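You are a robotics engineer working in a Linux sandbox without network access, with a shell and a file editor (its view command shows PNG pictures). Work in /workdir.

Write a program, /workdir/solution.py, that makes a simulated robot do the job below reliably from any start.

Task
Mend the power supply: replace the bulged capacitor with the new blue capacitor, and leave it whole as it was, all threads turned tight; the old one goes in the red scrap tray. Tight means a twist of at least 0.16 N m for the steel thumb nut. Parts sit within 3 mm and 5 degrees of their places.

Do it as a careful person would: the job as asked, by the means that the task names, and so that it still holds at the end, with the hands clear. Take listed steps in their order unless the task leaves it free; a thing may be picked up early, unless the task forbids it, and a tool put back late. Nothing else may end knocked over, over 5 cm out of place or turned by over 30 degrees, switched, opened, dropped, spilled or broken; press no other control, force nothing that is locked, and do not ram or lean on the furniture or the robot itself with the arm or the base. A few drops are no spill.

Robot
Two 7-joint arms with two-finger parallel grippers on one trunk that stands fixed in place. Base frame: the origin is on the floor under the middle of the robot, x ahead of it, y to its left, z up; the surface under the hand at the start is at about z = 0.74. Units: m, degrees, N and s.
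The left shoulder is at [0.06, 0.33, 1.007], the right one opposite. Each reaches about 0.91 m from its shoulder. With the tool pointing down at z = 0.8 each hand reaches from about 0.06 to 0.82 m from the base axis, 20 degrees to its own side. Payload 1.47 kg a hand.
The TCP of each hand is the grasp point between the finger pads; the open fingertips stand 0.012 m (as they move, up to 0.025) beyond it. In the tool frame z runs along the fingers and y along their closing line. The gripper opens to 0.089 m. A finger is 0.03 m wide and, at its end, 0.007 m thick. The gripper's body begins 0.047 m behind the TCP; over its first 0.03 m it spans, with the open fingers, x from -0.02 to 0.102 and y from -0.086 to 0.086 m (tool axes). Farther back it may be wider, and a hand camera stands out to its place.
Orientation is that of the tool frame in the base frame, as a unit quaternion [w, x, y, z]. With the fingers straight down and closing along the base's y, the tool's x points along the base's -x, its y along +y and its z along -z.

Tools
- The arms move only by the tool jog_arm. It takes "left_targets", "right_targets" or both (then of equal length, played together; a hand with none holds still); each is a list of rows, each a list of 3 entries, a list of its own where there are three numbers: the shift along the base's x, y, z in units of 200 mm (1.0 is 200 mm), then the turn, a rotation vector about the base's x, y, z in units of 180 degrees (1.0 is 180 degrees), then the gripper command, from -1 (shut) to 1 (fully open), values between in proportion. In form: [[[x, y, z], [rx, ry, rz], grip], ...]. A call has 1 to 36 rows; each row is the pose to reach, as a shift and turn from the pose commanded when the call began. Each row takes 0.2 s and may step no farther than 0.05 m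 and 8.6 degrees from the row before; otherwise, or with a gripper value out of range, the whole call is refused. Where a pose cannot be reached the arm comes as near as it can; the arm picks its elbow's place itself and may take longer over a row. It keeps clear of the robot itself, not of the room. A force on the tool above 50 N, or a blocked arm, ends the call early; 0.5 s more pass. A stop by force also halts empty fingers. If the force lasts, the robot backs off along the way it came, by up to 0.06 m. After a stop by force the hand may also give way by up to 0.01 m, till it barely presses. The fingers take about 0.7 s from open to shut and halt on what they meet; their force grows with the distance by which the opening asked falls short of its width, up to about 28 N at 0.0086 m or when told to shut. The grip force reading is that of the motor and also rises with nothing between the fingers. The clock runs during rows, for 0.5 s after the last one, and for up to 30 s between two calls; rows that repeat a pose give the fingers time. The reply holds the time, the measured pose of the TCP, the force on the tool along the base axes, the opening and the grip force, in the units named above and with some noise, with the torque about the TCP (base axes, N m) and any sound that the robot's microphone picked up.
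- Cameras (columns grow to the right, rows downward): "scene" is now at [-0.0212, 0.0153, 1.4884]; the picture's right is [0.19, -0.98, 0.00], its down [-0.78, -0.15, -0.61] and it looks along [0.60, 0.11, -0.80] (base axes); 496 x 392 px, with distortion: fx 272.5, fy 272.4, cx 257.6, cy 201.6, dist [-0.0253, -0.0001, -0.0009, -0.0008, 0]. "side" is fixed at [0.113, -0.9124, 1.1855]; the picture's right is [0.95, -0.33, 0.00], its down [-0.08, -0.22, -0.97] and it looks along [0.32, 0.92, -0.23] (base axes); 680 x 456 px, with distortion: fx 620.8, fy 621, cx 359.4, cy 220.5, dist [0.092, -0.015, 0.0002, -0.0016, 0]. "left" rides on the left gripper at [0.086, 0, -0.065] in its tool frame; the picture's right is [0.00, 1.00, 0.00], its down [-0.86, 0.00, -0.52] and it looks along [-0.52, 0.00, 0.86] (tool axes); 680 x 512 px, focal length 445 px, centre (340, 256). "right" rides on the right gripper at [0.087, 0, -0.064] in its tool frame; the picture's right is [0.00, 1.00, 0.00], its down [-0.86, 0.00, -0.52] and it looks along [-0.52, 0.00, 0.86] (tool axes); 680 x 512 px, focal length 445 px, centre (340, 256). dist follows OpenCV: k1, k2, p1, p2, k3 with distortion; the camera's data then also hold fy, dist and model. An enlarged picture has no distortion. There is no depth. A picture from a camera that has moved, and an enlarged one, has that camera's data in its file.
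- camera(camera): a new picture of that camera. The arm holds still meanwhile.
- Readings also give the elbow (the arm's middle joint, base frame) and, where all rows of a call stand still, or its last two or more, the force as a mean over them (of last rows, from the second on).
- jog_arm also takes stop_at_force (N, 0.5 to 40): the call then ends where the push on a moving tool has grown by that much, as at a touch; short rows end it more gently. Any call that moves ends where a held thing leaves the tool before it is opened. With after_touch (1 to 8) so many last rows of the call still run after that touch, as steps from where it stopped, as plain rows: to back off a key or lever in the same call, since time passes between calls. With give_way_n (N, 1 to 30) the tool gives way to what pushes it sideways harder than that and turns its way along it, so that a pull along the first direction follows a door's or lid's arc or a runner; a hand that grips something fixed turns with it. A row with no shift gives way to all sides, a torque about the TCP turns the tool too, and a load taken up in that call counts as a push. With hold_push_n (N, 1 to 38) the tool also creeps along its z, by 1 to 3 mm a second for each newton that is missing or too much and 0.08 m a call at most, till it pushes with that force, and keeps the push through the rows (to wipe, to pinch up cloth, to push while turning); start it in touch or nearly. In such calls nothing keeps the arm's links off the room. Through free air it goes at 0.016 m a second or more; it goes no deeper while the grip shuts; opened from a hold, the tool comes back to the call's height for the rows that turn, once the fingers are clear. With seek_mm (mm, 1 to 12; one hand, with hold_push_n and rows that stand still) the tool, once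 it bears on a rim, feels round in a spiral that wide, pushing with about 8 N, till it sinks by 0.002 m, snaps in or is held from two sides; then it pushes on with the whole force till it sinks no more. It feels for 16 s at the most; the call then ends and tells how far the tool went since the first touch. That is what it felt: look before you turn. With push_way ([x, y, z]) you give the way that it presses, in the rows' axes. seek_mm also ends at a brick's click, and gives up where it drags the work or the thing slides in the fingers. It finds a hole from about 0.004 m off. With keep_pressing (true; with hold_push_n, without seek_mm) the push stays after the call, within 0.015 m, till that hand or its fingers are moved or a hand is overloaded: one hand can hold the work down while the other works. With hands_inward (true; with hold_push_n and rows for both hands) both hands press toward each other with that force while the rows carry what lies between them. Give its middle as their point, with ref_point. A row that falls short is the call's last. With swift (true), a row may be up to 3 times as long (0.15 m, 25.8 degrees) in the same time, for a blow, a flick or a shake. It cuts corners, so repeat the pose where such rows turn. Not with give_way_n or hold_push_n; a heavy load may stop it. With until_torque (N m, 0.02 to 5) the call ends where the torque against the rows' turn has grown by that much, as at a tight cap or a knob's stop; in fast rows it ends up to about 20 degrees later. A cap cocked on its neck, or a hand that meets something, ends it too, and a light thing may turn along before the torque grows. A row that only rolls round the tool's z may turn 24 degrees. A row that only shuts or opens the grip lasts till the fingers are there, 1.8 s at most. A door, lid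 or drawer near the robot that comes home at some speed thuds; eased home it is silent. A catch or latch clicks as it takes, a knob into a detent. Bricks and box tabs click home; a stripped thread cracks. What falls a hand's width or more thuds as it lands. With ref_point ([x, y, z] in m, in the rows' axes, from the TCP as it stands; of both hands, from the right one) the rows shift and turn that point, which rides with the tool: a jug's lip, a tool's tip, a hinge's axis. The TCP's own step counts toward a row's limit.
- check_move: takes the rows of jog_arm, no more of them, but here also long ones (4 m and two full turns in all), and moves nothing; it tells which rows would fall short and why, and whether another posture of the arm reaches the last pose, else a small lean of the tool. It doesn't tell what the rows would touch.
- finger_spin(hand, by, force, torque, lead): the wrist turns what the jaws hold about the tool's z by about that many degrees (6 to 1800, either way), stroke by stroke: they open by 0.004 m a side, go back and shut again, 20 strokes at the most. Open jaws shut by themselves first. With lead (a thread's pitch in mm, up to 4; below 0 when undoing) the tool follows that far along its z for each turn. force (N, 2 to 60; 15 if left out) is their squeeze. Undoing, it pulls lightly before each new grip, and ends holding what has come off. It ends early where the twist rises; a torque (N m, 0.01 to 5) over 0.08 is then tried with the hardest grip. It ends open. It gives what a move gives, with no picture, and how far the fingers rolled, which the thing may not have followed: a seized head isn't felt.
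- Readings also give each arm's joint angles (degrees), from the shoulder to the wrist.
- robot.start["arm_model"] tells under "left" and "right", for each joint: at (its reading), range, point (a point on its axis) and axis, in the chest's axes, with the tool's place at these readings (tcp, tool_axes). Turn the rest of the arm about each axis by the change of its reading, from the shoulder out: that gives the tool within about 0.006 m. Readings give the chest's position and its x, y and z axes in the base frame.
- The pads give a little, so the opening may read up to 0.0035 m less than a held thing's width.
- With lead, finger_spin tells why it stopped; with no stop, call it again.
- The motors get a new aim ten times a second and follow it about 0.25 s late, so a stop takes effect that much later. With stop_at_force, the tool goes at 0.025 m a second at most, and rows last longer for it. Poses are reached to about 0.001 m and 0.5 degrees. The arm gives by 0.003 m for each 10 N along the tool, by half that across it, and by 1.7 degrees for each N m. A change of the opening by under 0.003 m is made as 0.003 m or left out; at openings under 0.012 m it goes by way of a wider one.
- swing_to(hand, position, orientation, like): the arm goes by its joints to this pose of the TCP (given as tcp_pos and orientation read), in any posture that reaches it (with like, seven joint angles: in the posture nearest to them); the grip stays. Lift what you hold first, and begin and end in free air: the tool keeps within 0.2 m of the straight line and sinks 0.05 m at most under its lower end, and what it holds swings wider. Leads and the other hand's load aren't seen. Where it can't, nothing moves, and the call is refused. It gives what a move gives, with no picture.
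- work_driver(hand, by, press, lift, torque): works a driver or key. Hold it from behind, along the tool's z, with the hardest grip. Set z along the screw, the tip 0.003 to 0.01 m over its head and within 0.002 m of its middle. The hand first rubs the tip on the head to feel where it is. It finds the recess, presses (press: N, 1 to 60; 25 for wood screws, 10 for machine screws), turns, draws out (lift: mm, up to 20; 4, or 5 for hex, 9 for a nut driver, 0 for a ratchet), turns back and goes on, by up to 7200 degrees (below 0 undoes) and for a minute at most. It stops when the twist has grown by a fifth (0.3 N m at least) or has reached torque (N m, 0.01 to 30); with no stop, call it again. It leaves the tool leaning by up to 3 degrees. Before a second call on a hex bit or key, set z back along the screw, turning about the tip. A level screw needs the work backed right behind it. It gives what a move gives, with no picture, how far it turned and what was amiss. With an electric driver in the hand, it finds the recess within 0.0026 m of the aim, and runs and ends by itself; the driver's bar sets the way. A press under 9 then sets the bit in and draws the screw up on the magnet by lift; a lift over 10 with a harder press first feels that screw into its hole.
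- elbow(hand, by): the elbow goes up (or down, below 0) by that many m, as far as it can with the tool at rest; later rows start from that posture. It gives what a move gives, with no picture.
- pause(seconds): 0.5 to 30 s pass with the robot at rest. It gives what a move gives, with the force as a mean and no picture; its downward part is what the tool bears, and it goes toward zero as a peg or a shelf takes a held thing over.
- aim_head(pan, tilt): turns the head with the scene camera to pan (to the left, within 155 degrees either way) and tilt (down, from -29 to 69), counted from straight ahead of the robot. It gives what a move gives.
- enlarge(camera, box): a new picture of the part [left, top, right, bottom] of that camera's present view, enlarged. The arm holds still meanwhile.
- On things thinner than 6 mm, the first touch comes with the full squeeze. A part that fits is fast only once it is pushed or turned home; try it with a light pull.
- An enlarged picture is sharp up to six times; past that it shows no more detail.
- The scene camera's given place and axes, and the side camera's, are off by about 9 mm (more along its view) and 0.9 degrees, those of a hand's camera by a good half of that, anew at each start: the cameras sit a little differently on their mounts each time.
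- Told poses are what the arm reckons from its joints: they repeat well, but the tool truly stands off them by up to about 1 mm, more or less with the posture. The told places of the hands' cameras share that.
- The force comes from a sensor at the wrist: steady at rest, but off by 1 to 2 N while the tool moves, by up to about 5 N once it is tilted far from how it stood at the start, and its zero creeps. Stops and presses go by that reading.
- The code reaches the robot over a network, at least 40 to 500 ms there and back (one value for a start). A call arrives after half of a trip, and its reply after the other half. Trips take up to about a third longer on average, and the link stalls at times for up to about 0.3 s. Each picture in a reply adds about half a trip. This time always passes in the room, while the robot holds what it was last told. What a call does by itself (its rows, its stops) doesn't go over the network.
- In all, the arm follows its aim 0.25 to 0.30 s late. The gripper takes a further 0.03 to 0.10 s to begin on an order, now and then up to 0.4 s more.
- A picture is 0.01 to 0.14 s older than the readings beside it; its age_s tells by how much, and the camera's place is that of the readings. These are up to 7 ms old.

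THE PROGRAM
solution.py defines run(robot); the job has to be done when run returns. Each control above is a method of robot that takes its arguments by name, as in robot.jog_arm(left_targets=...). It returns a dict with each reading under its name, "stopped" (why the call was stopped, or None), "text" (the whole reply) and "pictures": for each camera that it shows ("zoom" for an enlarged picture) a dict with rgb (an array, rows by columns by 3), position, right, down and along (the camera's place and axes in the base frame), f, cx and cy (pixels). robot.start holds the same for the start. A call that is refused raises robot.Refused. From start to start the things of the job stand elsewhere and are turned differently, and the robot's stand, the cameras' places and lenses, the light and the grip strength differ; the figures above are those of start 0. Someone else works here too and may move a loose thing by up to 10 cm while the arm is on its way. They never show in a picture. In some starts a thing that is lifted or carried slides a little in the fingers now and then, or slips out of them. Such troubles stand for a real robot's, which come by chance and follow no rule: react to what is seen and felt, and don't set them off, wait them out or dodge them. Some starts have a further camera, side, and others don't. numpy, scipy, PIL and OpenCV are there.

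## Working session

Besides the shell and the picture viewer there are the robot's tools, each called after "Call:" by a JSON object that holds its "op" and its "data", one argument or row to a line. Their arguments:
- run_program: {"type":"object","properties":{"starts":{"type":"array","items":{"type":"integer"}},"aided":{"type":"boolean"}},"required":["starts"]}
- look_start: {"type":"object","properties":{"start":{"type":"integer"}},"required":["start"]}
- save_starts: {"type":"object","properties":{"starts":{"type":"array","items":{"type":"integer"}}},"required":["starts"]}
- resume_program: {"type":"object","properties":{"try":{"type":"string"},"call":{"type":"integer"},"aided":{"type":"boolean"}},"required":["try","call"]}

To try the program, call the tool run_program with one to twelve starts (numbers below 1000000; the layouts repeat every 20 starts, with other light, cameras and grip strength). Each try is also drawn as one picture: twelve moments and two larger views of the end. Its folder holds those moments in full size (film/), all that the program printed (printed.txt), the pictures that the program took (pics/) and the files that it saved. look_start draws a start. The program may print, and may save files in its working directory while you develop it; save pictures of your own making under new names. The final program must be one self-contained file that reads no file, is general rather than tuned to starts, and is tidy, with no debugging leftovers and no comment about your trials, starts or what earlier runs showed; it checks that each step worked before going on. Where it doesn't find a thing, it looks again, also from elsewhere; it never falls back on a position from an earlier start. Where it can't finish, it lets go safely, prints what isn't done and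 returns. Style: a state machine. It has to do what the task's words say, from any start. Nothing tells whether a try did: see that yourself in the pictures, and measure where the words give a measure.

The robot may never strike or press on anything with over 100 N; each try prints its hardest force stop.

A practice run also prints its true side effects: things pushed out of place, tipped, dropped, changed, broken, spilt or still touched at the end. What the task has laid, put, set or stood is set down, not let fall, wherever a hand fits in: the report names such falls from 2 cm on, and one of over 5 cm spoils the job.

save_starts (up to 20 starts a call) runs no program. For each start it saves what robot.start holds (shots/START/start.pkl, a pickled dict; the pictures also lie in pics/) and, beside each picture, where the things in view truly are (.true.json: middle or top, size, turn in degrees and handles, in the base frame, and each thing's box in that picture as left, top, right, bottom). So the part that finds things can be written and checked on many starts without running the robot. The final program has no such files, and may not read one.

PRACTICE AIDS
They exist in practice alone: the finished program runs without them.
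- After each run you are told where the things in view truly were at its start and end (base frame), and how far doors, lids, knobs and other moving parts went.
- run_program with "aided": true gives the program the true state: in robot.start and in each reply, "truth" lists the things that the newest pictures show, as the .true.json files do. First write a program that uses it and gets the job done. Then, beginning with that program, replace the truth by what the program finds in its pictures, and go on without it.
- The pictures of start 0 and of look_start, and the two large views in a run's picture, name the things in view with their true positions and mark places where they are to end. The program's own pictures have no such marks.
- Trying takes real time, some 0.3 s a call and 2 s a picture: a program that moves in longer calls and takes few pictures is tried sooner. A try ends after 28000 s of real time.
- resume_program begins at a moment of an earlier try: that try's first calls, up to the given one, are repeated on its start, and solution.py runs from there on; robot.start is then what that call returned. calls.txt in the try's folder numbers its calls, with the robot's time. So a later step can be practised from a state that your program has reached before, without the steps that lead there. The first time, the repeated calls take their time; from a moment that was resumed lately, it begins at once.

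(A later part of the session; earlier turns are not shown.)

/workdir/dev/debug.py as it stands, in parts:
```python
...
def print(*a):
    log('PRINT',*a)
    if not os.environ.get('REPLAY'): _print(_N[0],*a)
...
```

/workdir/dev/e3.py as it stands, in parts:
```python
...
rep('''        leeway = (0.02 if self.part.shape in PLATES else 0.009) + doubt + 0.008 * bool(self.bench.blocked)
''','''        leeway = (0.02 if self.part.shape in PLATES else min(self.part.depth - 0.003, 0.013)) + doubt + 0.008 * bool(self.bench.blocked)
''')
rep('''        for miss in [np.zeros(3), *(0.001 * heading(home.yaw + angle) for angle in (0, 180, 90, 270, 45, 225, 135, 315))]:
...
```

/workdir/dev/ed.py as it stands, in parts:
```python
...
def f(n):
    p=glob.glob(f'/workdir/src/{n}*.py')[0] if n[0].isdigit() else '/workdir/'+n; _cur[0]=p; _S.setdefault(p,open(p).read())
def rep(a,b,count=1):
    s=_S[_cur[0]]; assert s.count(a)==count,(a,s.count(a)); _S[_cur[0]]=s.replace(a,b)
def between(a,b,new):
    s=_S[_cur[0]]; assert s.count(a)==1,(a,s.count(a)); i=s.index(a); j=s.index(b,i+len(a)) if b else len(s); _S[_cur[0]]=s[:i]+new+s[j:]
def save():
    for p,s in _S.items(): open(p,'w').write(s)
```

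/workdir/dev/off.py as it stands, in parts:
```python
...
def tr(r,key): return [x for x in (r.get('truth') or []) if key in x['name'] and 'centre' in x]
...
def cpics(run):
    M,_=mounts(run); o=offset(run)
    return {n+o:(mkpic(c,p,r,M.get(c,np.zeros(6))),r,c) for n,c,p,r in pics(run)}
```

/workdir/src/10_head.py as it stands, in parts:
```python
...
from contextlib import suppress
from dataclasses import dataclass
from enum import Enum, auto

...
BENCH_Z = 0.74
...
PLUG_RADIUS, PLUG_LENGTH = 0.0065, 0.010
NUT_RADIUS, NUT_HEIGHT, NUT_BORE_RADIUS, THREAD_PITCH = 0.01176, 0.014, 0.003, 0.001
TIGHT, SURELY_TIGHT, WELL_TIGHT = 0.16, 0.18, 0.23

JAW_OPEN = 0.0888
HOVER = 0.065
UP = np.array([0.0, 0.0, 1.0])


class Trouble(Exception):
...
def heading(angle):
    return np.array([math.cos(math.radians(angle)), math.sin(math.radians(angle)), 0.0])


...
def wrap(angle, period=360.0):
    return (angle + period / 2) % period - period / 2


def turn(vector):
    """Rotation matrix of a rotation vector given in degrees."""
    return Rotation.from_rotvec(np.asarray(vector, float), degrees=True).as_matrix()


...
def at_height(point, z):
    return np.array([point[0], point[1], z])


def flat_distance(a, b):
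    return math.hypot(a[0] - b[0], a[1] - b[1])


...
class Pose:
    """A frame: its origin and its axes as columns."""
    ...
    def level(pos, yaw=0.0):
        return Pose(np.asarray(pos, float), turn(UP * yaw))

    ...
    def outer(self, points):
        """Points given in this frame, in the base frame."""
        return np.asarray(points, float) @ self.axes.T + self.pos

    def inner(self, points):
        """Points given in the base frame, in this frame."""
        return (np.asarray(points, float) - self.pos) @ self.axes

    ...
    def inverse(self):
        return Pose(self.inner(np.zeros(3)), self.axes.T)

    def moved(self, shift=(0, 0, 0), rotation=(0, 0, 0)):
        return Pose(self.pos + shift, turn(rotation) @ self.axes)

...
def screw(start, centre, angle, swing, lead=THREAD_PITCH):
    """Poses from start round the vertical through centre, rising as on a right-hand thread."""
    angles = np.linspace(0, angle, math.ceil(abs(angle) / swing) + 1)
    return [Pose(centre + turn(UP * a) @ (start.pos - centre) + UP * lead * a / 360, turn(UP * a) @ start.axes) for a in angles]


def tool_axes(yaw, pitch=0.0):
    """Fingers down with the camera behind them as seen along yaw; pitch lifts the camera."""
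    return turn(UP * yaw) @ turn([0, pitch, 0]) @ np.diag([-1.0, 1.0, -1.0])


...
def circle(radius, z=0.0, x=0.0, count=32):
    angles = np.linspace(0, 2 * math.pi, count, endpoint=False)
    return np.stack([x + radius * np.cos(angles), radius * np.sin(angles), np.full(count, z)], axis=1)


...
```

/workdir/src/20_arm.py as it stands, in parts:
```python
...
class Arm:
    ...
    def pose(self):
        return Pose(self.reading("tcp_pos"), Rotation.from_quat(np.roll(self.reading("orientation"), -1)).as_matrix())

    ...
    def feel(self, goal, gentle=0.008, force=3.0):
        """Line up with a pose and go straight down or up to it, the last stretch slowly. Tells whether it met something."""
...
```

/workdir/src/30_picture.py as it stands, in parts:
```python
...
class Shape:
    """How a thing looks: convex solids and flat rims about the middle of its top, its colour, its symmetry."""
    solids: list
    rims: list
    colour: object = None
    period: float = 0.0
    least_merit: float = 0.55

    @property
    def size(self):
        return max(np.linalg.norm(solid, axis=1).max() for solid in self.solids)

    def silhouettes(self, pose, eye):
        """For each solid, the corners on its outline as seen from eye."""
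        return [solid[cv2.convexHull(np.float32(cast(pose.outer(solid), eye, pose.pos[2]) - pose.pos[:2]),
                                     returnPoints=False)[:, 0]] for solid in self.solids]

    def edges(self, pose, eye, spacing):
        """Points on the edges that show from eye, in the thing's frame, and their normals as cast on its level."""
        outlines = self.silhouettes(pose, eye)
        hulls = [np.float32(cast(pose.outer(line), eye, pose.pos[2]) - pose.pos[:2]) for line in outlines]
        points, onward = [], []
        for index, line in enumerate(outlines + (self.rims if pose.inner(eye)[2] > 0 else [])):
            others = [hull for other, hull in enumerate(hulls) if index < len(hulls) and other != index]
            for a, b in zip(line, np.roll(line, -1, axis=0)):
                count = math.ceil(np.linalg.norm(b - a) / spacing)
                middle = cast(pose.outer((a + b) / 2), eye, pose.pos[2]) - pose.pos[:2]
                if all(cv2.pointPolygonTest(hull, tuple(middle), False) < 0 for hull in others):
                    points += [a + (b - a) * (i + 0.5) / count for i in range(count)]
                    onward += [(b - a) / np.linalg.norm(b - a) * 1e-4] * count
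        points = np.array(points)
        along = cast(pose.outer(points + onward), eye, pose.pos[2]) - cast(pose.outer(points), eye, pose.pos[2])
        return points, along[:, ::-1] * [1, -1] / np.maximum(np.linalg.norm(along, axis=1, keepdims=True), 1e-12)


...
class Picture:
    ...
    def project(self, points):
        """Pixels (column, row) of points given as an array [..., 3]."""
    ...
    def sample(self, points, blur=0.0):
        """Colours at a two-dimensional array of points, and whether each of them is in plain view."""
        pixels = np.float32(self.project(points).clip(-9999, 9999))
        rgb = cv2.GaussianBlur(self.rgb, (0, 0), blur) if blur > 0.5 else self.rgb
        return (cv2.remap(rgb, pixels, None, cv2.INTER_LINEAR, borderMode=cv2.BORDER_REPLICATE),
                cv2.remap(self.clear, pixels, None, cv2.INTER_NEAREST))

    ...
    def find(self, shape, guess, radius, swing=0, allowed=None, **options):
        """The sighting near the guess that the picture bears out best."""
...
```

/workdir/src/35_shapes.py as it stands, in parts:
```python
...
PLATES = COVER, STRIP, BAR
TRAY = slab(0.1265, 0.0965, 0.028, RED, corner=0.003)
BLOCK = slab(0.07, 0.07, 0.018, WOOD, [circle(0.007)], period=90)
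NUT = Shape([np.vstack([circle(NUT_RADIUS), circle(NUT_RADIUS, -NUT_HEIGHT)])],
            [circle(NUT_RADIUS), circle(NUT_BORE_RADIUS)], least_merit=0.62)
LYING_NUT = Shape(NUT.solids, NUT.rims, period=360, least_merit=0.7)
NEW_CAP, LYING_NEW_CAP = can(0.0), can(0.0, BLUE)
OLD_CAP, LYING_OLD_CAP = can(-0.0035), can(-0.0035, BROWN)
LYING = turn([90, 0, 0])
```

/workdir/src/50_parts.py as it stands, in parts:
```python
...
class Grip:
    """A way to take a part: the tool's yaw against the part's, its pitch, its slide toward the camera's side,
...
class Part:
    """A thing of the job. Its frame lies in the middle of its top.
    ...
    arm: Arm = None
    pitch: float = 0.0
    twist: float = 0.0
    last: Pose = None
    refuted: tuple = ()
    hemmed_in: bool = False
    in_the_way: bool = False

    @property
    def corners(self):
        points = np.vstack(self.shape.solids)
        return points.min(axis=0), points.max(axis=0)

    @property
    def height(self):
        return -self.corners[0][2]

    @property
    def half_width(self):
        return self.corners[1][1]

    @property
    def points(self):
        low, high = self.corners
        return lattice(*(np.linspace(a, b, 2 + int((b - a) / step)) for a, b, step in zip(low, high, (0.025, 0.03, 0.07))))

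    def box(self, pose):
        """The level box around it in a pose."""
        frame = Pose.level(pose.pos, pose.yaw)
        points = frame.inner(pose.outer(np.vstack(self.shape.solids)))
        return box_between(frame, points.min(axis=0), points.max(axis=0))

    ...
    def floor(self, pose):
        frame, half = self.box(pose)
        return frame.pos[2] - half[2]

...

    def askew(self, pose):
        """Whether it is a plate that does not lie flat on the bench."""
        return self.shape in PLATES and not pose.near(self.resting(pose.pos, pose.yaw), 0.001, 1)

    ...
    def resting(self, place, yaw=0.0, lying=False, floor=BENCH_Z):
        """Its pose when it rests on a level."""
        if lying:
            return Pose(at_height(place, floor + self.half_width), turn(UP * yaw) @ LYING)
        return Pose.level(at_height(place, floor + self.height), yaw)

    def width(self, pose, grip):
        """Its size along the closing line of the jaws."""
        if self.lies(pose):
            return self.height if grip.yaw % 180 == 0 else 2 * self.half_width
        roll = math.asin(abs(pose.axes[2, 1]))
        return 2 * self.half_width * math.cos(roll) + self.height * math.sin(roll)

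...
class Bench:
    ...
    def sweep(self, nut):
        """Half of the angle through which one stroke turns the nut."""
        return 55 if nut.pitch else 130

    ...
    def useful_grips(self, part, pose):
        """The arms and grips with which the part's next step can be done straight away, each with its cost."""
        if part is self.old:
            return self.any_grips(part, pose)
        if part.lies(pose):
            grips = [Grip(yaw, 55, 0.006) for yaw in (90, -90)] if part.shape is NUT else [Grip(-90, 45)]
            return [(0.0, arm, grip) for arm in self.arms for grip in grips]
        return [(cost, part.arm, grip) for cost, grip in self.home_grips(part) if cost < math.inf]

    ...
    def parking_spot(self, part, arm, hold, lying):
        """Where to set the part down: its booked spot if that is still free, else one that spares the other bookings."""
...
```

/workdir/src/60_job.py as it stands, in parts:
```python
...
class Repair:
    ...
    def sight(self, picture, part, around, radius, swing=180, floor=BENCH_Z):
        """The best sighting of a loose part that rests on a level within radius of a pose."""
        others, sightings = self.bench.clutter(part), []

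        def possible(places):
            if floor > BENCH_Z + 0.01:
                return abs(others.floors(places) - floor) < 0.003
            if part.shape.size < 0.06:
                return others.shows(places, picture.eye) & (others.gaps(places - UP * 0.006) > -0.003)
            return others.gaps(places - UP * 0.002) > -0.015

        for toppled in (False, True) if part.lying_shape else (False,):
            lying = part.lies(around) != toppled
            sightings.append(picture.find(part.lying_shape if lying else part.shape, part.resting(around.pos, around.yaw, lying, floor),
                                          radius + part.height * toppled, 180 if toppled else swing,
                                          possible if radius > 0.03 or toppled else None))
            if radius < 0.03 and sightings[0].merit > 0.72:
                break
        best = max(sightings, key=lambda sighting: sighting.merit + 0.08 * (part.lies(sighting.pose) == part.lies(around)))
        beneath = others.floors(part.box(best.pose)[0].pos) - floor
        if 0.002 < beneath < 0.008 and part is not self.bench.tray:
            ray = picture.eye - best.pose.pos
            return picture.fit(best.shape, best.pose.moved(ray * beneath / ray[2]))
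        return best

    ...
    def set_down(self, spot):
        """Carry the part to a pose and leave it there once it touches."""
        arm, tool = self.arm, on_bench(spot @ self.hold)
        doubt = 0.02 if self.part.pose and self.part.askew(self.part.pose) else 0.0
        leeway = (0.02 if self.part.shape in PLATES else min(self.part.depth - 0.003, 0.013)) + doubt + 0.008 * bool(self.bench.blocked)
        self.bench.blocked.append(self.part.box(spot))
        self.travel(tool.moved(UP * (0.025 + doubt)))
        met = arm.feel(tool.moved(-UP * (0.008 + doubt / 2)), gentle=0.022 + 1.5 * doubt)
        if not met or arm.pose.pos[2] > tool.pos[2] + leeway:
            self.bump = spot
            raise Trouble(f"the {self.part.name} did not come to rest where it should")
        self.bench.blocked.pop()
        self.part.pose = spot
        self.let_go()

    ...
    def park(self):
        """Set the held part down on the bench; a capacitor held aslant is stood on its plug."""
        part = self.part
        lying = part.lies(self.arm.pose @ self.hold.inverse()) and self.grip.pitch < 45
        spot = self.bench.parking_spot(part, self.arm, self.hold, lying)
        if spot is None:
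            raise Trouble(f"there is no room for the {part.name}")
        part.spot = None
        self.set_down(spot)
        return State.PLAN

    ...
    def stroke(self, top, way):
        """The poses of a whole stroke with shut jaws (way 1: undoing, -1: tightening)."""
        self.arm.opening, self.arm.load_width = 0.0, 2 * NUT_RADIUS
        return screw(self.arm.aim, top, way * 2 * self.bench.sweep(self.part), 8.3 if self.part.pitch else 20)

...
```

View /workdir/dev/v.png

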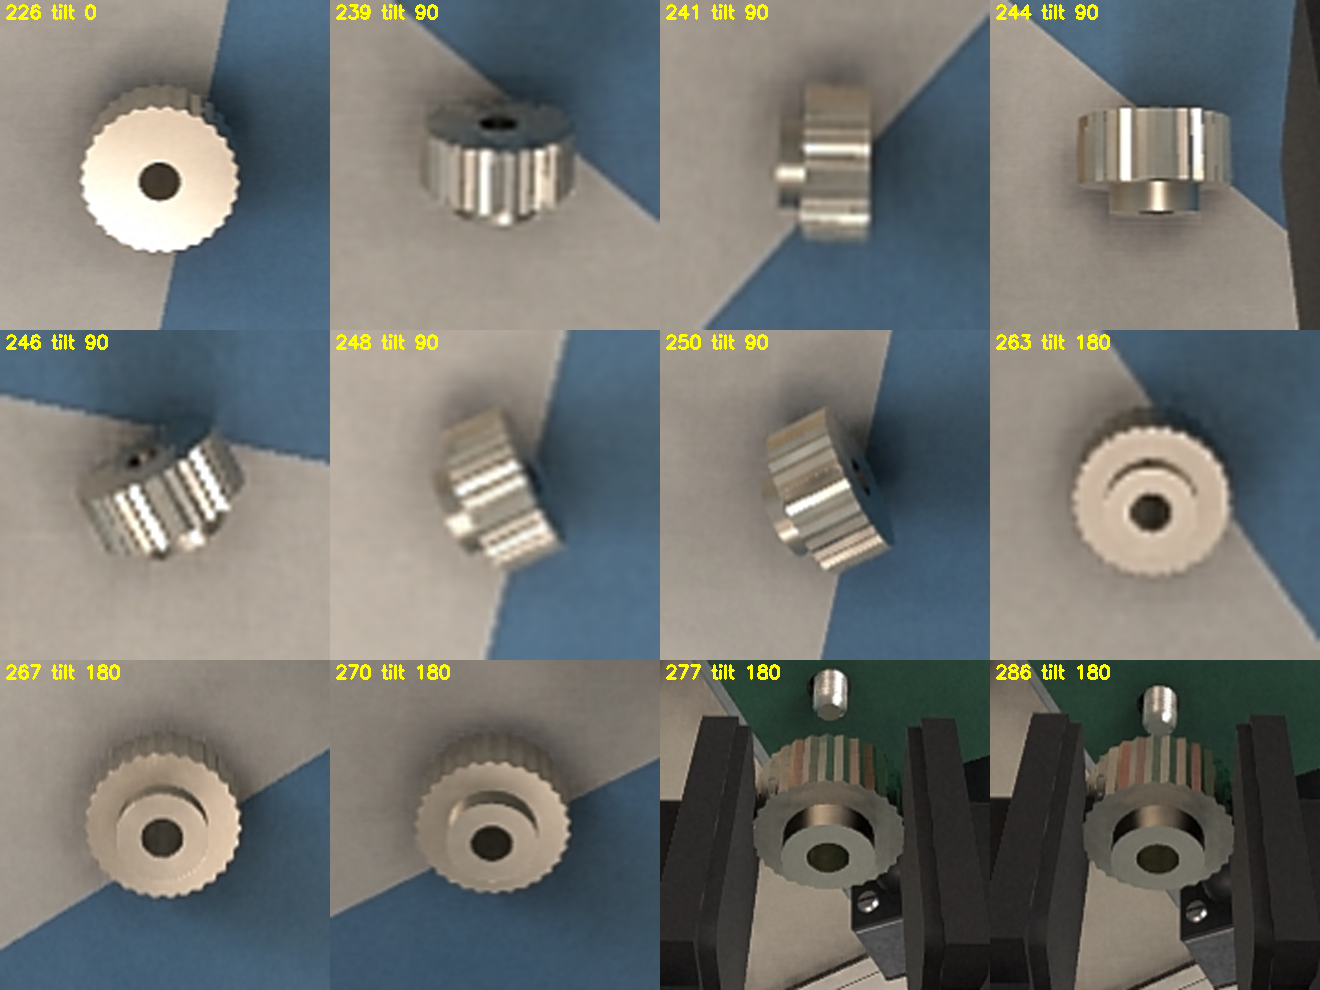

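```bash
cd /workdir && cp -r src dev/src_036 && PYTHONPATH=dev python3 - <<'E'
from ed import *
f('10')
rep("""NUT_RADIUS, NUT_HEIGHT, NUT_BORE_RADIUS, THREAD_PITCH = 0.01176, 0.014, 0.003, 0.001
""","""NUT_RADIUS, NUT_HEIGHT, NUT_BORE_RADIUS, THREAD_PITCH = 0.01176, 0.014, 0.003, 0.001
NUT_HEAD_HEIGHT, NUT_COLLAR_RADIUS = 0.01, 0.007
""")
rep("from dataclasses import dataclass\n","from dataclasses import dataclass, replace\n")
save()
f('30')
rep("""    least_merit: float = 0.55

""","""    least_merit: float = 0.55
    under_rims: tuple = ()

""")
rep("""        for index, line in enumerate(outlines + (self.rims if pose.inner(eye)[2] > 0 else [])):""",
"""        for index, line in enumerate([*outlines, *(self.rims if pose.inner(eye)[2] > 0 else self.under_rims)]):""")
save()
f('35')
between("NUT = Shape([np.vstack([circle(NUT_RADIUS)","NEW_CAP, LYING_NEW_CAP","""NUT = Shape([np.vstack([circle(NUT_RADIUS), circle(NUT_RADIUS, -NUT_HEAD_HEIGHT)]),
             np.vstack([circle(NUT_COLLAR_RADIUS, -NUT_HEAD_HEIGHT), circle(NUT_COLLAR_RADIUS, -NUT_HEIGHT)])],
            [circle(NUT_RADIUS), circle(NUT_BORE_RADIUS)], least_merit=0.62,
            under_rims=(circle(NUT_RADIUS, -NUT_HEAD_HEIGHT), circle(NUT_COLLAR_RADIUS, -NUT_HEIGHT),
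                        circle(NUT_BORE_RADIUS, -NUT_HEIGHT)))
LYING_NUT = replace(NUT, period=360)
""")
rep("LYING = turn([90, 0, 0])\n","")
save()
E
cat dev/ed.py; tail -12 src/35_shapes.py; grep -n "lies(\|lying\|LYING\b" src/*.py | cut -c1-190
```

```text
# tiny editor: from ed import *; f('60'); rep(a,b); between(a,b,new); save()
import glob
_S={}; _cur=[None]
def f(n):
    p=glob.glob(f'/workdir/src/{n}*.py')[0] if n[0].isdigit() else '/workdir/'+n; _cur[0]=p; _S.setdefault(p,open(p).read())
def rep(a,b,count=1):
    s=_S[_cur[0]]; assert s.count(a)==count,(a,s.count(a)); _S[_cur[0]]=s.replace(a,b)
def between(a,b,new):
    s=_S[_cur[0]]; assert s.count(a)==1,(a,s.count(a)); i=s.index(a); j=s.index(b,i+len(a)) if b else len(s); _S[_cur[0]]=s[:i]+new+s[j:]
def save():
    for p,s in _S.items(): open(p,'w').write(s)
BAR = slab(0.184, 0.028, 0.006, None, STUD_HOLES)
PLATES = COVER, STRIP, BAR
TRAY = slab(0.1265, 0.0965, 0.028, RED, corner=0.003)
BLOCK = slab(0.07, 0.07, 0.018, WOOD, [circle(0.007)], period=90)
NUT = Shape([np.vstack([circle(NUT_RADIUS), circle(NUT_RADIUS, -NUT_HEAD_HEIGHT)]),
             np.vstack([circle(NUT_COLLAR_RADIUS, -NUT_HEAD_HEIGHT), circle(NUT_COLLAR_RADIUS, -NUT_HEIGHT)])],
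            [circle(NUT_RADIUS), circle(NUT_BORE_RADIUS)], least_merit=0.62,
            under_rims=(circle(NUT_RADIUS, -NUT_HEAD_HEIGHT), circle(NUT_COLLAR_RADIUS, -NUT_HEIGHT),
                        circle(NUT_BORE_RADIUS, -NUT_HEIGHT)))
LYING_NUT = replace(NUT, period=360)
NEW_CAP, LYING_NEW_CAP = can(0.0), can(0.0, BLUE)
OLD_CAP, LYING_OLD_CAP = can(-0.0035), can(-0.0035, BROWN)
src/35_shapes.py:9:    """A capacitor whose sleeve ends at top: lying, it is known by its colour; standing, by its bare metal disc."""
src/50_parts.py:30:    lying_shape: Shape = None
src/50_parts.py:83:    def lies(self, pose):
src/50_parts.py:85:        return bool(self.lying_shape) and pose.axes[2, 2] < 0.5
src/50_parts.py:96:    def resting(self, place, yaw=0.0, lying=False, floor=BENCH_Z):
src/50_parts.py:98:        if lying:
src/50_parts.py:99:            return Pose(at_height(place, floor + self.half_width), turn(UP * yaw) @ LYING)
src/50_parts.py:104:        if self.lies(pose):
src/50_parts.py:112:        if self.lies(pose):
src/50_parts.py:182:                          lying_shape=LYING_NUT) for side, sign in (("left", -1), ("right", 1))]
src/50_parts.py:186:        self.old = Part("bulged capacitor", OLD_CAP, 0.025, self.sockets[1], fitted=True, lying_shape=LYING_OLD_CAP)
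src/50_parts.py:187:        self.new = Part("new capacitor", NEW_CAP, 0.025, self.sockets[1], lying_shape=LYING_NEW_CAP)
src/50_parts.py:222:        if part.lying_shape:
src/50_parts.py:246:        if part.lies(pose):
src/50_parts.py:255:        elif part.lies(pose):
src/50_parts.py:297:        summit = middle + UP * part.half_width if part.lies(pose) else pose.pos
src/50_parts.py:333:    def free_spot(self, part, arm, hold, clutter, lying=False, pull=None, room=0.009):
src/50_parts.py:336:        takers = [arm] if lying or part is self.old else [arm, part.arm]
src/50_parts.py:343:            points = places[:, None] + part.resting(np.zeros(3), yaw, lying).outer(part.points)
src/50_parts.py:356:                spot = part.resting(place, yaw + flip, lying)
src/50_parts.py:357:                if lying and self.margins(spot.outer(part.points), clutter) < room:
src/50_parts.py:384:    def parking_spot(self, part, arm, hold, lying):
src/50_parts.py:389:        if (part.spot and part.lies(part.spot) == lying and self.margins(part.spot.outer(part.points), clutter) > 0.004
src/50_parts.py:392:        waiting = [plate for plate in self.plates if plate.spot and plate is not part and not lying]
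src/50_parts.py:398:            spot = self.free_spot(part, arm, hold, self.clutter(part, booked=booked), lying, room=room)
src/60_job.py:143:        for toppled in (False, True) if part.lying_shape else (False,):
src/60_job.py:144:            lying = part.lies(around) != toppled
src/60_job.py:145:            sightings.append(picture.find(part.lying_shape if lying else part.shape, part.resting(around.pos, around.yaw, lying, floor),
src/60_job.py:150:        best = max(sightings, key=lambda sighting: sighting.merit + 0.08 * (part.lies(sighting.pose) == part.lies(around)))
src/60_job.py:263:        if not part.lies(pose):
src/60_job.py:384:            steps = [(bench.new, bench.new.lies(bench.new.pose), State.FETCH),
src/60_job.py:455:            if part is bench.new and not part.lies(part.pose) and not (striped and striped.near(part.pose, 0.005, 5)):
src/60_job.py:459:        self.close_on(part.pose, grip, by_touch=part.lies(part.pose) or part.height < 0.01)
src/60_job.py:464:        if not useful or part.lies(part.pose) or not (part is bench.new or bench.new.fitted):
src/60_job.py:489:        arm.follow([arm.aim] * 4 + line(arm.aim, arm.aim.pos + shift * (1 + part.lies(part.pose)), 0.004),
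src/60_job.py:498:        lying = part.lies(self.arm.pose @ self.hold.inverse()) and self.grip.pitch < 45
src/60_job.py:499:        spot = self.bench.parking_spot(part, self.arm, self.hold, lying)
src/60_job.py:612:        lying = old.lies(arm.pose @ self.hold.inverse())
src/60_job.py:614:            spots = [old.resting(tray.pose.pos, yaw, lying, TRAY_FLOOR_Z) for yaw in range(0, 360, 10)]
```

```bash
cd /workdir && PYTHONPATH=dev python3 - <<'E'
from ed import *
f('10')
rep("""UP = np.array([0.0, 0.0, 1.0])
""","""UP = np.array([0.0, 0.0, 1.0])
UPRIGHT, LYING, UPTURNED = 0, 90, 180
""")
save()
f('50')
between("    def lies(self, pose):","    def askew(self","""    @property
    def tilts(self):
        \"\"\"The ways in which it can rest on a level.\"\"\"
        return (UPRIGHT, LYING, UPTURNED)[:1 + bool(self.lying_shape) + (self.shape is NUT)]

    def tilt(self, pose):
        \"\"\"The way of resting that is nearest to a pose.\"\"\"
        return min(self.tilts, key=lambda tilt: abs(math.cos(math.radians(tilt)) - pose.axes[2, 2]))

    def lies(self, pose):
        return self.tilt(pose) == LYING

""")
between("    def resting(self, place","    def width(self","""    def resting(self, place, yaw=0.0, tilt=UPRIGHT, floor=BENCH_Z):
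        \"\"\"Its pose when it rests on a level.\"\"\"
        rise = {UPRIGHT: self.height, LYING: self.half_width, UPTURNED: 0.0}[tilt]
        return Pose(at_height(place, floor + rise), turn(UP * yaw) @ turn([tilt, 0, 0]))

""")
rep("""        if self.lies(pose):
            point = pose.outer([0, 0, (-self.height if width == self.height else self.shape.solids[0][:, 2].min()) / 2])
            point, below = point - heading(pose.yaw + grip.yaw) * grip.slide, self.half_width - 0.0006
""","""        if self.tilt(pose) != UPRIGHT:
            point = pose.outer([0, 0, (-self.height if width == self.height else self.shape.solids[0][:, 2].min()) / 2])
            point, below = point - heading(pose.yaw + grip.yaw) * grip.slide, point[2] - self.floor(pose) - 0.0006
""")
between("        if part.lies(pose):\n            grips = [Grip(yaw, 55","        return [(cost, part.arm","""        if part.tilt(pose) == UPTURNED:
            return [(0.0, arm, Grip(yaw, 55, 0.015)) for arm in self.arms for yaw in range(0, 360, 15)]
        if part.tilt(pose) == LYING:
            return [(0.0, arm, Grip(-90, 55, 0.006) if part.shape is NUT else Grip(-90, 45)) for arm in self.arms]
""")
rep("        summit = middle + UP * part.half_width if part.lies(pose) else pose.pos\n",
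    "        summit = pose.pos if part.tilt(pose) == UPRIGHT else at_height(middle, 2 * middle[2] - part.floor(pose))\n")
rep("clutter, lying=False, pull=None","clutter, tilt=UPRIGHT, pull=None")
rep("takers = [arm] if lying or part","takers = [arm] if tilt or part")
rep("part.resting(np.zeros(3), yaw, lying)","part.resting(np.zeros(3), yaw, tilt)")
rep("part.resting(place, yaw + flip, lying)\n                if lying and","part.resting(place, yaw + flip, tilt)\n                if tilt and")
rep("def parking_spot(self, part, arm, hold, lying)","def parking_spot(self, part, arm, hold, tilt)")
rep("part.lies(part.spot) == lying and","part.tilt(part.spot) == tilt and")
rep("plate is not part and not lying]","plate is not part and tilt == UPRIGHT]")
rep("booked=booked), lying, room=room","booked=booked), tilt, room=room")
save()
f('60')
between("        for toppled in (False, True)","        beneath = others.floors","""        for tilt in sorted(part.tilts, key=lambda tilt: tilt != part.tilt(around)):
            toppled = tilt != part.tilt(around)
            sightings.append(picture.find(part.lying_shape if tilt == LYING else part.shape,
                                          part.resting(around.pos, around.yaw, tilt, floor), radius + part.height * toppled,
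                                          180 if toppled else swing, possible if radius > 0.03 or toppled else None))
            if radius < 0.03 and sightings[0].merit > 0.72 and part.shape is not NUT:
                break
        best = max(sightings, key=lambda sighting: sighting.merit + 0.08 * (sighting is sightings[0]))
""")
rep("""        if not part.lies(pose):
            roll =""","""        if part.tilt(pose) == UPTURNED:
            pose = pose.moved(rotation=UP * (grip.yaw + 90))
        if part.tilt(pose) == UPRIGHT:
            roll =""")
rep("by_touch=part.lies(part.pose) or part.height < 0.01","by_touch=part.tilt(part.pose) != UPRIGHT or part.height < 0.01")
rep("if not useful or part.lies(part.pose) or not","if not useful or part.tilt(part.pose) != UPRIGHT or not")
rep("""        \"\"\"Set the held part down on the bench; a capacitor held aslant is stood on its plug.\"\"\"
        part = self.part
        lying = part.lies(self.arm.pose @ self.hold.inverse()) and self.grip.pitch < 45
        spot = self.bench.parking_spot(part, self.arm, self.hold, lying)
""","""        \"\"\"Set the held part down on the bench; one that was taken aslant is righted by a quarter turn.\"\"\"
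        part = self.part
        tilt = part.tilt(self.bench.tray.pose @ self.hold)
        spot = self.bench.parking_spot(part, self.arm, self.hold, tilt)
""")
rep("tilt = part.tilt(self.bench.tray.pose @ self.hold)","tilt = part.tilt(Pose(UP, tool_axes(0, -35 if self.grip.pitch >= 45 else self.grip.pitch)) @ self.hold.inverse())")
rep("        lying = old.lies(arm.pose @ self.hold.inverse())\n","        tilt = old.tilt(arm.pose @ self.hold.inverse())\n")
rep("old.resting(tray.pose.pos, yaw, lying, TRAY","old.resting(tray.pose.pos, yaw, tilt, TRAY")
rep("""        return screw(self.arm.aim, top, way * 2 * self.bench.sweep(self.part), 8.3 if self.part.pitch else 20)""",
"""        rolls = not self.part.pitch and flat_distance(self.arm.aim.pos, top) < 0.003
        return screw(self.arm.aim, top, way * 2 * self.bench.sweep(self.part), 20 if rolls else 8.3)""")
rep("""        leeway = (0.02 if self.part.shape in PLATES else min(self.part.depth - 0.003, 0.013)) + doubt + 0.008 * bool(self.bench.blocked)
""","""        again = 0.008 * bool(self.bench.blocked)
        leeway = (0.02 if self.part.shape in PLATES else min(self.part.depth - 0.003, 0.013)) + doubt + again
""")
rep("met = arm.feel(tool.moved(-UP * (0.008 + doubt / 2)), gentle=0.022 + 1.5 * doubt)","met = arm.feel(tool.moved(-UP * (0.008 + doubt / 2 + again)), gentle=0.022 + 1.5 * doubt + again)")
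save()
E
cat > dev/t41.py <<'E'
# nut posture merits on recorded pictures
import sys; sys.path.insert(0,'dev')
from off import *
nut=Part('n',NUT,0.012,lying_shape=LYING_NUT)
for run in sys.argv[1:]:
    P=cpics(run)
    for n,(pic,r,cam) in P.items():
        if cam not in('left','right'): continue
        for t in tr(r,'nut'):
            c=np.array(t['centre']); px=pic.project(c)
            if c[2]>.76 or not(20<px[0]<660 and 20<px[1]<490) or not pic.sample(c[None,None])[1].all(): continue
            out=[]
            for tilt in nut.tilts:
                s=pic.find(LYING_NUT if tilt==90 else NUT,nut.resting(c,0,tilt),.02,180)
                e=nut.box(s.pose)[0].pos-c
                out.append(f"{s.merit:.2f} e={np.linalg.norm(e[:2])*1000:4.1f}"+(f" y={wrap(s.pose.yaw-t['yaw']):4.0f}" if tilt==90 else ''))
            print(run[5:],n,f"d={np.linalg.norm(c-pic.eye):.2f} seen={s.seen:.1f} tilt={t['tilt']:3d} |",' | '.join(out))
E
python3 dev/t41.py runs/037_start15 runs/034_start16 runs/034_start2 runs/034_start6 | cut -c1-120
```

```text
037_start15 226 d=0.18 seen=1.0 tilt=  0 | 0.95 e= 0.7 | 0.40 e= 1.5 y=-123 | 0.53 e= 1.9
037_start15 227 d=0.18 seen=1.0 tilt=  0 | 0.95 e= 0.7 | 0.44 e= 2.5 y=  37 | 0.51 e= 1.9
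037_start15 239 d=0.35 seen=1.0 tilt= 90 | 0.74 e= 4.0 | 0.82 e= 0.5 y=   0 | 0.63 e= 0.8
037_start15 241 d=0.35 seen=1.0 tilt= 90 | 0.66 e= 6.7 | 0.87 e= 0.2 y=   1 | 0.57 e= 5.7
037_start15 242 d=0.35 seen=1.0 tilt= 90 | 0.63 e= 6.8 | 0.78 e= 4.7 y=   1 | 0.63 e= 5.8
037_start15 244 d=0.20 seen=1.0 tilt= 90 | 0.49 e= 0.4 | 0.51 e= 5.9 y= -93 | 0.52 e= 0.6
037_start15 246 d=0.65 seen=1.0 tilt=  0 | 0.20 e= 7.5 | 0.67 e=28.7 y=  12 | 0.17 e=17.5
037_start15 246 d=0.35 seen=1.0 tilt= 90 | 0.54 e= 2.6 | 0.67 e= 3.9 y=-116 | 0.58 e= 2.0
037_start15 248 d=0.35 seen=1.0 tilt= 90 | 0.66 e= 3.3 | 0.53 e= 2.0 y=  -6 | 0.57 e= 5.2
037_start15 250 d=0.17 seen=1.0 tilt= 90 | 0.45 e= 4.4 | 0.60 e= 5.7 y= 113 | 0.46 e= 2.4
037_start15 251 d=0.17 seen=1.0 tilt= 90 | 0.46 e= 5.4 | 0.50 e= 2.3 y=  87 | 0.49 e= 3.3
037_start15 263 d=0.36 seen=1.0 tilt=180 | 0.85 e= 1.6 | 0.61 e= 0.7 y=  48 | 0.87 e= 0.4
037_start15 265 d=0.36 seen=1.0 tilt=180 | 0.84 e= 2.1 | 0.59 e= 0.1 y= 151 | 0.87 e= 0.6
037_start15 267 d=0.18 seen=1.0 tilt=180 | 0.76 e= 2.6 | 0.47 e= 0.5 y= 142 | 0.92 e= 0.9
037_start15 268 d=0.18 seen=1.0 tilt=180 | 0.76 e= 2.5 | 0.51 e= 1.3 y= 158 | 0.92 e= 0.8
037_start15 270 d=0.18 seen=1.0 tilt=180 | 0.79 e= 3.5 | 0.49 e= 3.5 y= 112 | 0.88 e= 1.0
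034_start16 81 d=0.37 seen=1.0 tilt= 50 | 0.61 e= 2.5 | 0.57 e= 9.7 y=-137 | 0.59 e= 4.7
034_start16 83 d=0.39 seen=1.0 tilt= 50 | 0.65 e=11.8 | 0.52 e=16.5 y= -25 | 0.58 e=17.3
034_start16 85 d=0.35 seen=1.0 tilt= 50 | 0.80 e=10.8 | 0.63 e=14.3 y= -18 | 0.62 e=10.5
034_start16 87 d=0.34 seen=1.0 tilt= 50 | 0.76 e= 1.9 | 0.62 e=11.4 y=-129 | 0.68 e= 2.4
034_start16 91 d=0.38 seen=1.0 tilt= 50 | 0.74 e=14.7 | 0.57 e= 8.8 y=  93 | 0.49 e=17.4
034_start16 93 d=0.42 seen=1.0 tilt= 50 | 0.57 e=16.4 | 0.58 e=21.4 y=-180 | 0.46 e=15.6
034_start16 99 d=0.45 seen=1.0 tilt= 50 | 0.51 e= 7.4 | 0.49 e= 1.5 y= -95 | 0.59 e=10.9
034_start16 104 d=0.39 seen=1.0 tilt= 50 | 0.07 e= 1.8 | 0.25 e=24.7 y= -29 | 0.06 e= 5.1
034_start16 115 d=0.42 seen=1.0 tilt= 50 | 0.48 e= 8.9 | 0.60 e= 5.5 y= 168 | 0.44 e= 7.5
034_start16 124 d=0.45 seen=1.0 tilt= 50 | 0.59 e= 6.8 | 0.64 e=10.8 y=  98 | 0.58 e= 2.0
034_start16 128 d=0.48 seen=1.0 tilt= 50 | 0.58 e= 3.6 | 0.51 e=17.1 y=-131 | 0.60 e= 2.1
034_start16 130 d=0.46 seen=1.0 tilt= 50 | 0.57 e= 7.5 | 0.64 e=10.2 y=  95 | 0.53 e= 9.0
034_start16 134 d=0.47 seen=0.7 tilt= 50 | 0.54 e=19.7 | 0.61 e=13.1 y= -79 | 0.38 e=11.9
034_start16 136 d=0.42 seen=1.0 tilt= 50 | 0.61 e= 6.1 | 0.58 e=11.3 y=  98 | 0.47 e= 6.0
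034_start16 142 d=0.37 seen=1.0 tilt= 50 | 0.77 e=20.0 | 0.61 e=21.2 y=   1 | 0.61 e=21.3
034_start16 145 d=0.36 seen=1.0 tilt= 50 | 0.83 e=13.0 | 0.66 e=17.0 y= -18 | 0.67 e=12.2
034_start16 147 d=0.31 seen=1.0 tilt= 50 | 0.48 e=18.4 | 0.53 e=23.0 y=  18 | 0.36 e=12.7
034_start16 176 d=0.28 seen=1.0 tilt= 50 | 0.58 e= 7.3 | 0.64 e= 3.5 y= -94 | 0.63 e= 5.7
034_start16 186 d=0.30 seen=1.0 tilt= 50 | 0.56 e=20.6 | 0.66 e=28.7 y= -13 | 0.54 e=20.2
034_start16 196 d=0.29 seen=1.0 tilt= 50 | 0.56 e= 7.0 | 0.53 e= 2.5 y=  84 | 0.51 e= 2.8
034_start16 206 d=0.27 seen=1.0 tilt= 50 | 0.55 e= 4.6 | 0.65 e= 4.3 y=  89 | 0.58 e= 4.7
034_start16 212 d=0.22 seen=1.0 tilt= 50 | 0.41 e= 4.8 | 0.58 e= 2.7 y= -80 | 0.44 e= 3.9
034_start16 219 d=0.28 seen=1.0 tilt= 50 | 0.60 e= 4.4 | 0.53 e= 3.7 y=-116 | 0.51 e=22.2
034_start16 221 d=0.19 seen=1.0 tilt= 50 | 0.71 e= 6.0 | 0.47 e= 6.3 y=  60 | 0.59 e= 4.1
034_start16 227 d=0.24 seen=1.0 tilt=  0 | 0.81 e= 1.1 | 0.50 e= 6.5 y=   3 | 0.55 e= 3.5
034_start16 241 d=0.28 seen=1.0 tilt=  0 | 0.80 e= 1.1 | 0.57 e= 4.9 y=   3 | 0.53 e= 2.9
034_start16 250 d=0.27 seen=1.0 tilt=  0 | 0.72 e= 1.0 | 0.57 e= 5.0 y= -11 | 0.50 e= 3.2
034_start16 257 d=0.30 seen=1.0 tilt=  0 | 0.77 e= 1.2 | 0.60 e= 4.5 y=   2 | 0.51 e= 3.1
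034_start16 266 d=0.27 seen=1.0 tilt=  0 | 0.75 e= 1.1 | 0.55 e= 7.9 y=-168 | 0.52 e= 3.3
034_start16 273 d=0.30 seen=1.0 tilt=  0 | 0.74 e= 1.0 | 0.61 e= 4.9 y=  -6 | 0.51 e= 2.9
034_start16 281 d=0.30 seen=1.0 tilt=  0 | 0.28 e=21.2 | 0.26 e=23.0 y=  47 | 0.14 e= 3.0
034_start16 288 d=0.29 seen=1.0 tilt=  0 | 0.80 e= 1.3 | 0.62 e= 4.8 y=  -7 | 0.55 e= 3.2
034_start16 291 d=0.18 seen=1.0 tilt=  0 | 0.97 e= 1.0 | 0.47 e= 2.9 y= -38 | 0.59 e= 2.7
034_start16 332 d=0.31 seen=1.0 tilt=  0 | 0.31 e=14.6 | 0.33 e=24.2 y=  84 | 0.18 e= 6.9
034_start16 335 d=0.20 seen=1.0 tilt=  0 | 1.00 e= 1.1 | 0.31 e= 7.0 y=-142 | 0.59 e= 1.1
034_start16 337 d=0.18 seen=1.0 tilt=  0 | 0.94 e= 1.5 | 0.42 e= 0.6 y=-106 | 0.60 e= 0.9
034_start2 154 d=0.37 seen=1.0 tilt=  0 | 0.59 e= 1.9 | 0.38 e=21.2 y= 163 | 0.52 e= 7.4
034_start2 164 d=0.38 seen=1.0 tilt=  0 | 0.65 e= 1.6 | 0.37 e=12.4 y= -13 | 0.58 e= 6.7
034_start2 184 d=0.35 seen=1.0 tilt=  0 | 0.65 e= 1.8 | 0.31 e=23.1 y= 161 | 0.57 e= 7.1
034_start2 199 d=0.19 seen=1.0 tilt=  0 | 0.85 e= 2.0 | 0.43 e=10.0 y= 100 | 0.56 e= 0.4
034_start2 221 d=0.35 seen=1.0 tilt=  0 | 0.68 e= 1.7 | 0.30 e=10.6 y= -22 | 0.58 e= 7.0
034_start2 253 d=0.38 seen=1.0 tilt=  0 | 0.68 e= 1.6 | 0.51 e=28.4 y=  -4 | 0.58 e= 6.7
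034_start2 255 d=0.24 seen=0.7 tilt=  0 | 0.97 e= 2.5 | 0.73 e= 5.9 y=-161 | 0.68 e= 2.0
034_start2 261 d=0.38 seen=0.9 tilt=  0 | 0.12 e=11.6 | 0.14 e=21.4 y=  -9 | 0.11 e= 7.6
034_start2 268 d=0.37 seen=1.0 tilt=  0 | 0.62 e= 1.8 | 0.35 e=21.3 y= 163 | 0.55 e= 7.2
034_start2 271 d=0.18 seen=1.0 tilt=  0 | 0.93 e= 1.2 | 0.40 e= 3.3 y= 107 | 0.66 e= 2.7
034_start2 346 d=0.17 seen=1.0 tilt=  0 | 0.94 e= 1.4 | 0.39 e= 1.6 y=-116 | 0.39 e= 2.5
034_start6 187 d=0.20 seen=1.0 tilt=  0 | 0.95 e= 1.1 | 0.52 e= 6.1 y=  77 | 0.42 e= 3.5
034_start6 187 d=0.17 seen=1.0 tilt=  0 | 0.93 e= 1.0 | 0.36 e= 1.6 y=  -4 | 0.35 e= 1.8
034_start6 196 d=0.37 seen=1.0 tilt=  0 | 0.82 e= 0.9 | 0.59 e= 1.8 y=  70 | 0.50 e= 1.5
034_start6 196 d=0.35 seen=1.0 tilt=  0 | 0.86 e= 0.8 | 0.55 e= 1.9 y= 168 | 0.57 e= 0.7
034_start6 200 d=0.39 seen=1.0 tilt=  0 | 0.83 e= 1.1 | 0.57 e= 4.1 y= 119 | 0.58 e= 2.5
034_start6 200 d=0.38 seen=1.0 tilt=  0 | 0.82 e= 0.6 | 0.59 e= 3.6 y=-138 | 0.54 e= 2.7
034_start6 203 d=0.20 seen=1.0 tilt=  0 | 0.94 e= 1.5 | 0.52 e= 5.9 y=  78 | 0.44 e= 3.1
034_start6 203 d=0.17 seen=1.0 tilt=  0 | 0.92 e= 1.3 | 0.37 e= 0.9 y=-179 | 0.35 e= 1.4
034_start6 234 d=0.18 seen=1.0 tilt=  0 | 0.90 e= 1.1 | 0.36 e= 1.0 y= 166 | 0.38 e= 3.9
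034_start6 234 d=0.17 seen=1.0 tilt=  0 | 0.89 e= 0.9 | 0.37 e= 2.9 y=  36 | 0.45 e= 3.5
034_start6 275 d=0.17 seen=1.0 tilt=  0 | 0.89 e= 1.2 | 0.39 e= 1.3 y=-178 | 0.44 e= 3.6
```

```bash
cd /workdir && PYTHONPATH=dev python3 - <<'E'
from ed import *
f('30')
rep("""    \"\"\"How a thing looks: convex solids and flat rims about the middle of its top, its colour, its symmetry.\"\"\"""",
"""    \"\"\"How a thing looks: convex solids and rims about the middle of its top, its colour, its symmetry.

    Rims face up; each of the marks comes with the way that it faces.
    \"\"\"""")
rep("    under_rims: tuple = ()\n","    marks: tuple = ()\n")
rep("""        points, onward = [], []
        for index, line in enumerate([*outlines, *(self.rims if pose.inner(eye)[2] > 0 else self.under_rims)]):""",
"""        marks = [mark for mark, way in [*((rim, UP) for rim in self.rims), *self.marks] if (pose.inner(eye) - mark[0]) @ way > 0]
        points, onward = [], []
        for index, line in enumerate(outlines + marks):""")
save()
f('35')
between("            under_rims=(circle","NEW_CAP, LYING_NEW_CAP","""            marks=((circle(NUT_RADIUS, -NUT_HEAD_HEIGHT), -UP), (circle(NUT_COLLAR_RADIUS, -NUT_HEIGHT), -UP),
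                   (circle(NUT_BORE_RADIUS, -NUT_HEIGHT), -UP)))
KNURL = tuple((np.array([point - UP * 0.001, point - UP * 0.009]), point) for point in circle(NUT_RADIUS, count=12))
LYING_NUT = replace(NUT, period=360, marks=NUT.marks + KNURL)
""")
save()
E
python3 dev/t41.py runs/037_start15 runs/034_start16 | cut -c1-120 | head -44
```

```text
037_start15 226 d=0.18 seen=1.0 tilt=  0 | 0.95 e= 0.7 | 0.33 e= 2.4 y=  26 | 0.53 e= 1.9
037_start15 227 d=0.18 seen=1.0 tilt=  0 | 0.95 e= 0.7 | 0.39 e= 1.8 y=-112 | 0.51 e= 1.9
037_start15 239 d=0.35 seen=1.0 tilt= 90 | 0.74 e= 4.0 | 0.72 e= 0.2 y=  -0 | 0.63 e= 0.8
037_start15 241 d=0.35 seen=1.0 tilt= 90 | 0.66 e= 6.7 | 0.88 e= 4.5 y=   2 | 0.57 e= 5.7
037_start15 242 d=0.35 seen=1.0 tilt= 90 | 0.63 e= 6.8 | 0.83 e= 0.2 y=   1 | 0.63 e= 5.8
037_start15 244 d=0.20 seen=1.0 tilt= 90 | 0.49 e= 0.4 | 0.74 e= 0.1 y=   0 | 0.52 e= 0.6
037_start15 246 d=0.65 seen=1.0 tilt=  0 | 0.20 e= 7.5 | 0.43 e=29.3 y=  13 | 0.17 e=17.5
037_start15 246 d=0.35 seen=1.0 tilt= 90 | 0.54 e= 2.6 | 0.76 e= 0.3 y=   1 | 0.58 e= 2.0
037_start15 248 d=0.35 seen=1.0 tilt= 90 | 0.66 e= 3.3 | 0.60 e= 2.0 y=  -6 | 0.57 e= 5.2
037_start15 250 d=0.17 seen=1.0 tilt= 90 | 0.45 e= 4.4 | 0.77 e= 0.7 y=  -0 | 0.46 e= 2.4
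037_start15 251 d=0.17 seen=1.0 tilt= 90 | 0.46 e= 5.4 | 0.76 e= 0.7 y=  -0 | 0.49 e= 3.3
037_start15 263 d=0.36 seen=1.0 tilt=180 | 0.85 e= 1.6 | 0.55 e= 2.9 y=-119 | 0.87 e= 0.4
037_start15 265 d=0.36 seen=1.0 tilt=180 | 0.84 e= 2.1 | 0.58 e= 0.3 y= 152 | 0.87 e= 0.6
037_start15 267 d=0.18 seen=1.0 tilt=180 | 0.76 e= 2.6 | 0.45 e= 3.5 y= -32 | 0.92 e= 0.9
037_start15 268 d=0.18 seen=1.0 tilt=180 | 0.76 e= 2.5 | 0.46 e= 3.6 y= -32 | 0.92 e= 0.8
037_start15 270 d=0.18 seen=1.0 tilt=180 | 0.79 e= 3.5 | 0.46 e= 2.9 y= -70 | 0.88 e= 1.0
034_start16 81 d=0.37 seen=1.0 tilt= 50 | 0.61 e= 2.5 | 0.77 e= 4.1 y= 150 | 0.59 e= 4.7
034_start16 83 d=0.39 seen=1.0 tilt= 50 | 0.65 e=11.8 | 0.57 e=13.5 y=  95 | 0.58 e=17.3
034_start16 85 d=0.35 seen=1.0 tilt= 50 | 0.80 e=10.8 | 0.49 e=11.0 y=  91 | 0.62 e=10.5
034_start16 87 d=0.34 seen=1.0 tilt= 50 | 0.76 e= 1.9 | 0.60 e= 6.3 y=  52 | 0.68 e= 2.4
034_start16 91 d=0.38 seen=1.0 tilt= 50 | 0.74 e=14.7 | 0.55 e=14.5 y=-172 | 0.49 e=17.4
034_start16 93 d=0.42 seen=1.0 tilt= 50 | 0.57 e=16.4 | 0.58 e=28.8 y=  98 | 0.46 e=15.6
034_start16 99 d=0.45 seen=1.0 tilt= 50 | 0.51 e= 7.4 | 0.68 e= 7.1 y= 153 | 0.59 e=10.9
034_start16 104 d=0.39 seen=1.0 tilt= 50 | 0.07 e= 1.8 | 0.27 e=23.8 y= 123 | 0.06 e= 5.1
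034_start16 115 d=0.42 seen=1.0 tilt= 50 | 0.48 e= 8.9 | 0.61 e=27.7 y=  79 | 0.44 e= 7.5
034_start16 124 d=0.45 seen=1.0 tilt= 50 | 0.59 e= 6.8 | 0.50 e=12.6 y=  95 | 0.58 e= 2.0
034_start16 128 d=0.48 seen=1.0 tilt= 50 | 0.58 e= 3.6 | 0.63 e= 7.1 y= 152 | 0.60 e= 2.1
034_start16 130 d=0.46 seen=1.0 tilt= 50 | 0.57 e= 7.5 | 0.46 e=12.4 y=  95 | 0.53 e= 9.0
034_start16 134 d=0.47 seen=0.7 tilt= 50 | 0.54 e=19.7 | 0.61 e=21.7 y= -80 | 0.38 e=11.9
034_start16 136 d=0.42 seen=1.0 tilt= 50 | 0.61 e= 6.1 | 0.55 e= 4.0 y= -33 | 0.47 e= 6.0
034_start16 142 d=0.37 seen=1.0 tilt= 50 | 0.77 e=20.0 | 0.57 e= 6.3 y=  96 | 0.61 e=21.3
034_start16 145 d=0.36 seen=1.0 tilt= 50 | 0.83 e=13.0 | 0.50 e=19.7 y= 174 | 0.67 e=12.2
034_start16 147 d=0.31 seen=1.0 tilt= 50 | 0.48 e=18.4 | 0.55 e=19.7 y=  55 | 0.36 e=12.7
034_start16 176 d=0.28 seen=1.0 tilt= 50 | 0.58 e= 7.3 | 0.64 e= 4.7 y= -24 | 0.63 e= 5.7
034_start16 186 d=0.30 seen=1.0 tilt= 50 | 0.56 e=20.6 | 0.60 e= 7.8 y= 157 | 0.54 e=20.2
034_start16 196 d=0.29 seen=1.0 tilt= 50 | 0.56 e= 7.0 | 0.61 e= 4.4 y= -25 | 0.51 e= 2.8
034_start16 206 d=0.27 seen=1.0 tilt= 50 | 0.55 e= 4.6 | 0.64 e= 4.4 y= -24 | 0.58 e= 4.7
034_start16 212 d=0.22 seen=1.0 tilt= 50 | 0.41 e= 4.8 | 0.52 e= 2.9 y= -79 | 0.44 e= 3.9
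034_start16 219 d=0.28 seen=1.0 tilt= 50 | 0.60 e= 4.4 | 0.48 e= 8.1 y= 112 | 0.51 e=22.2
034_start16 221 d=0.19 seen=1.0 tilt= 50 | 0.71 e= 6.0 | 0.38 e= 6.3 y=  59 | 0.59 e= 4.1
034_start16 227 d=0.24 seen=1.0 tilt=  0 | 0.81 e= 1.1 | 0.50 e= 8.2 y= 164 | 0.55 e= 3.5
034_start16 241 d=0.28 seen=1.0 tilt=  0 | 0.80 e= 1.1 | 0.47 e= 6.5 y=   2 | 0.53 e= 2.9
034_start16 250 d=0.27 seen=1.0 tilt=  0 | 0.72 e= 1.0 | 0.44 e= 5.1 y= -16 | 0.50 e= 3.2
034_start16 257 d=0.30 seen=1.0 tilt=  0 | 0.77 e= 1.2 | 0.51 e= 5.4 y= -14 | 0.51 e= 3.1
```

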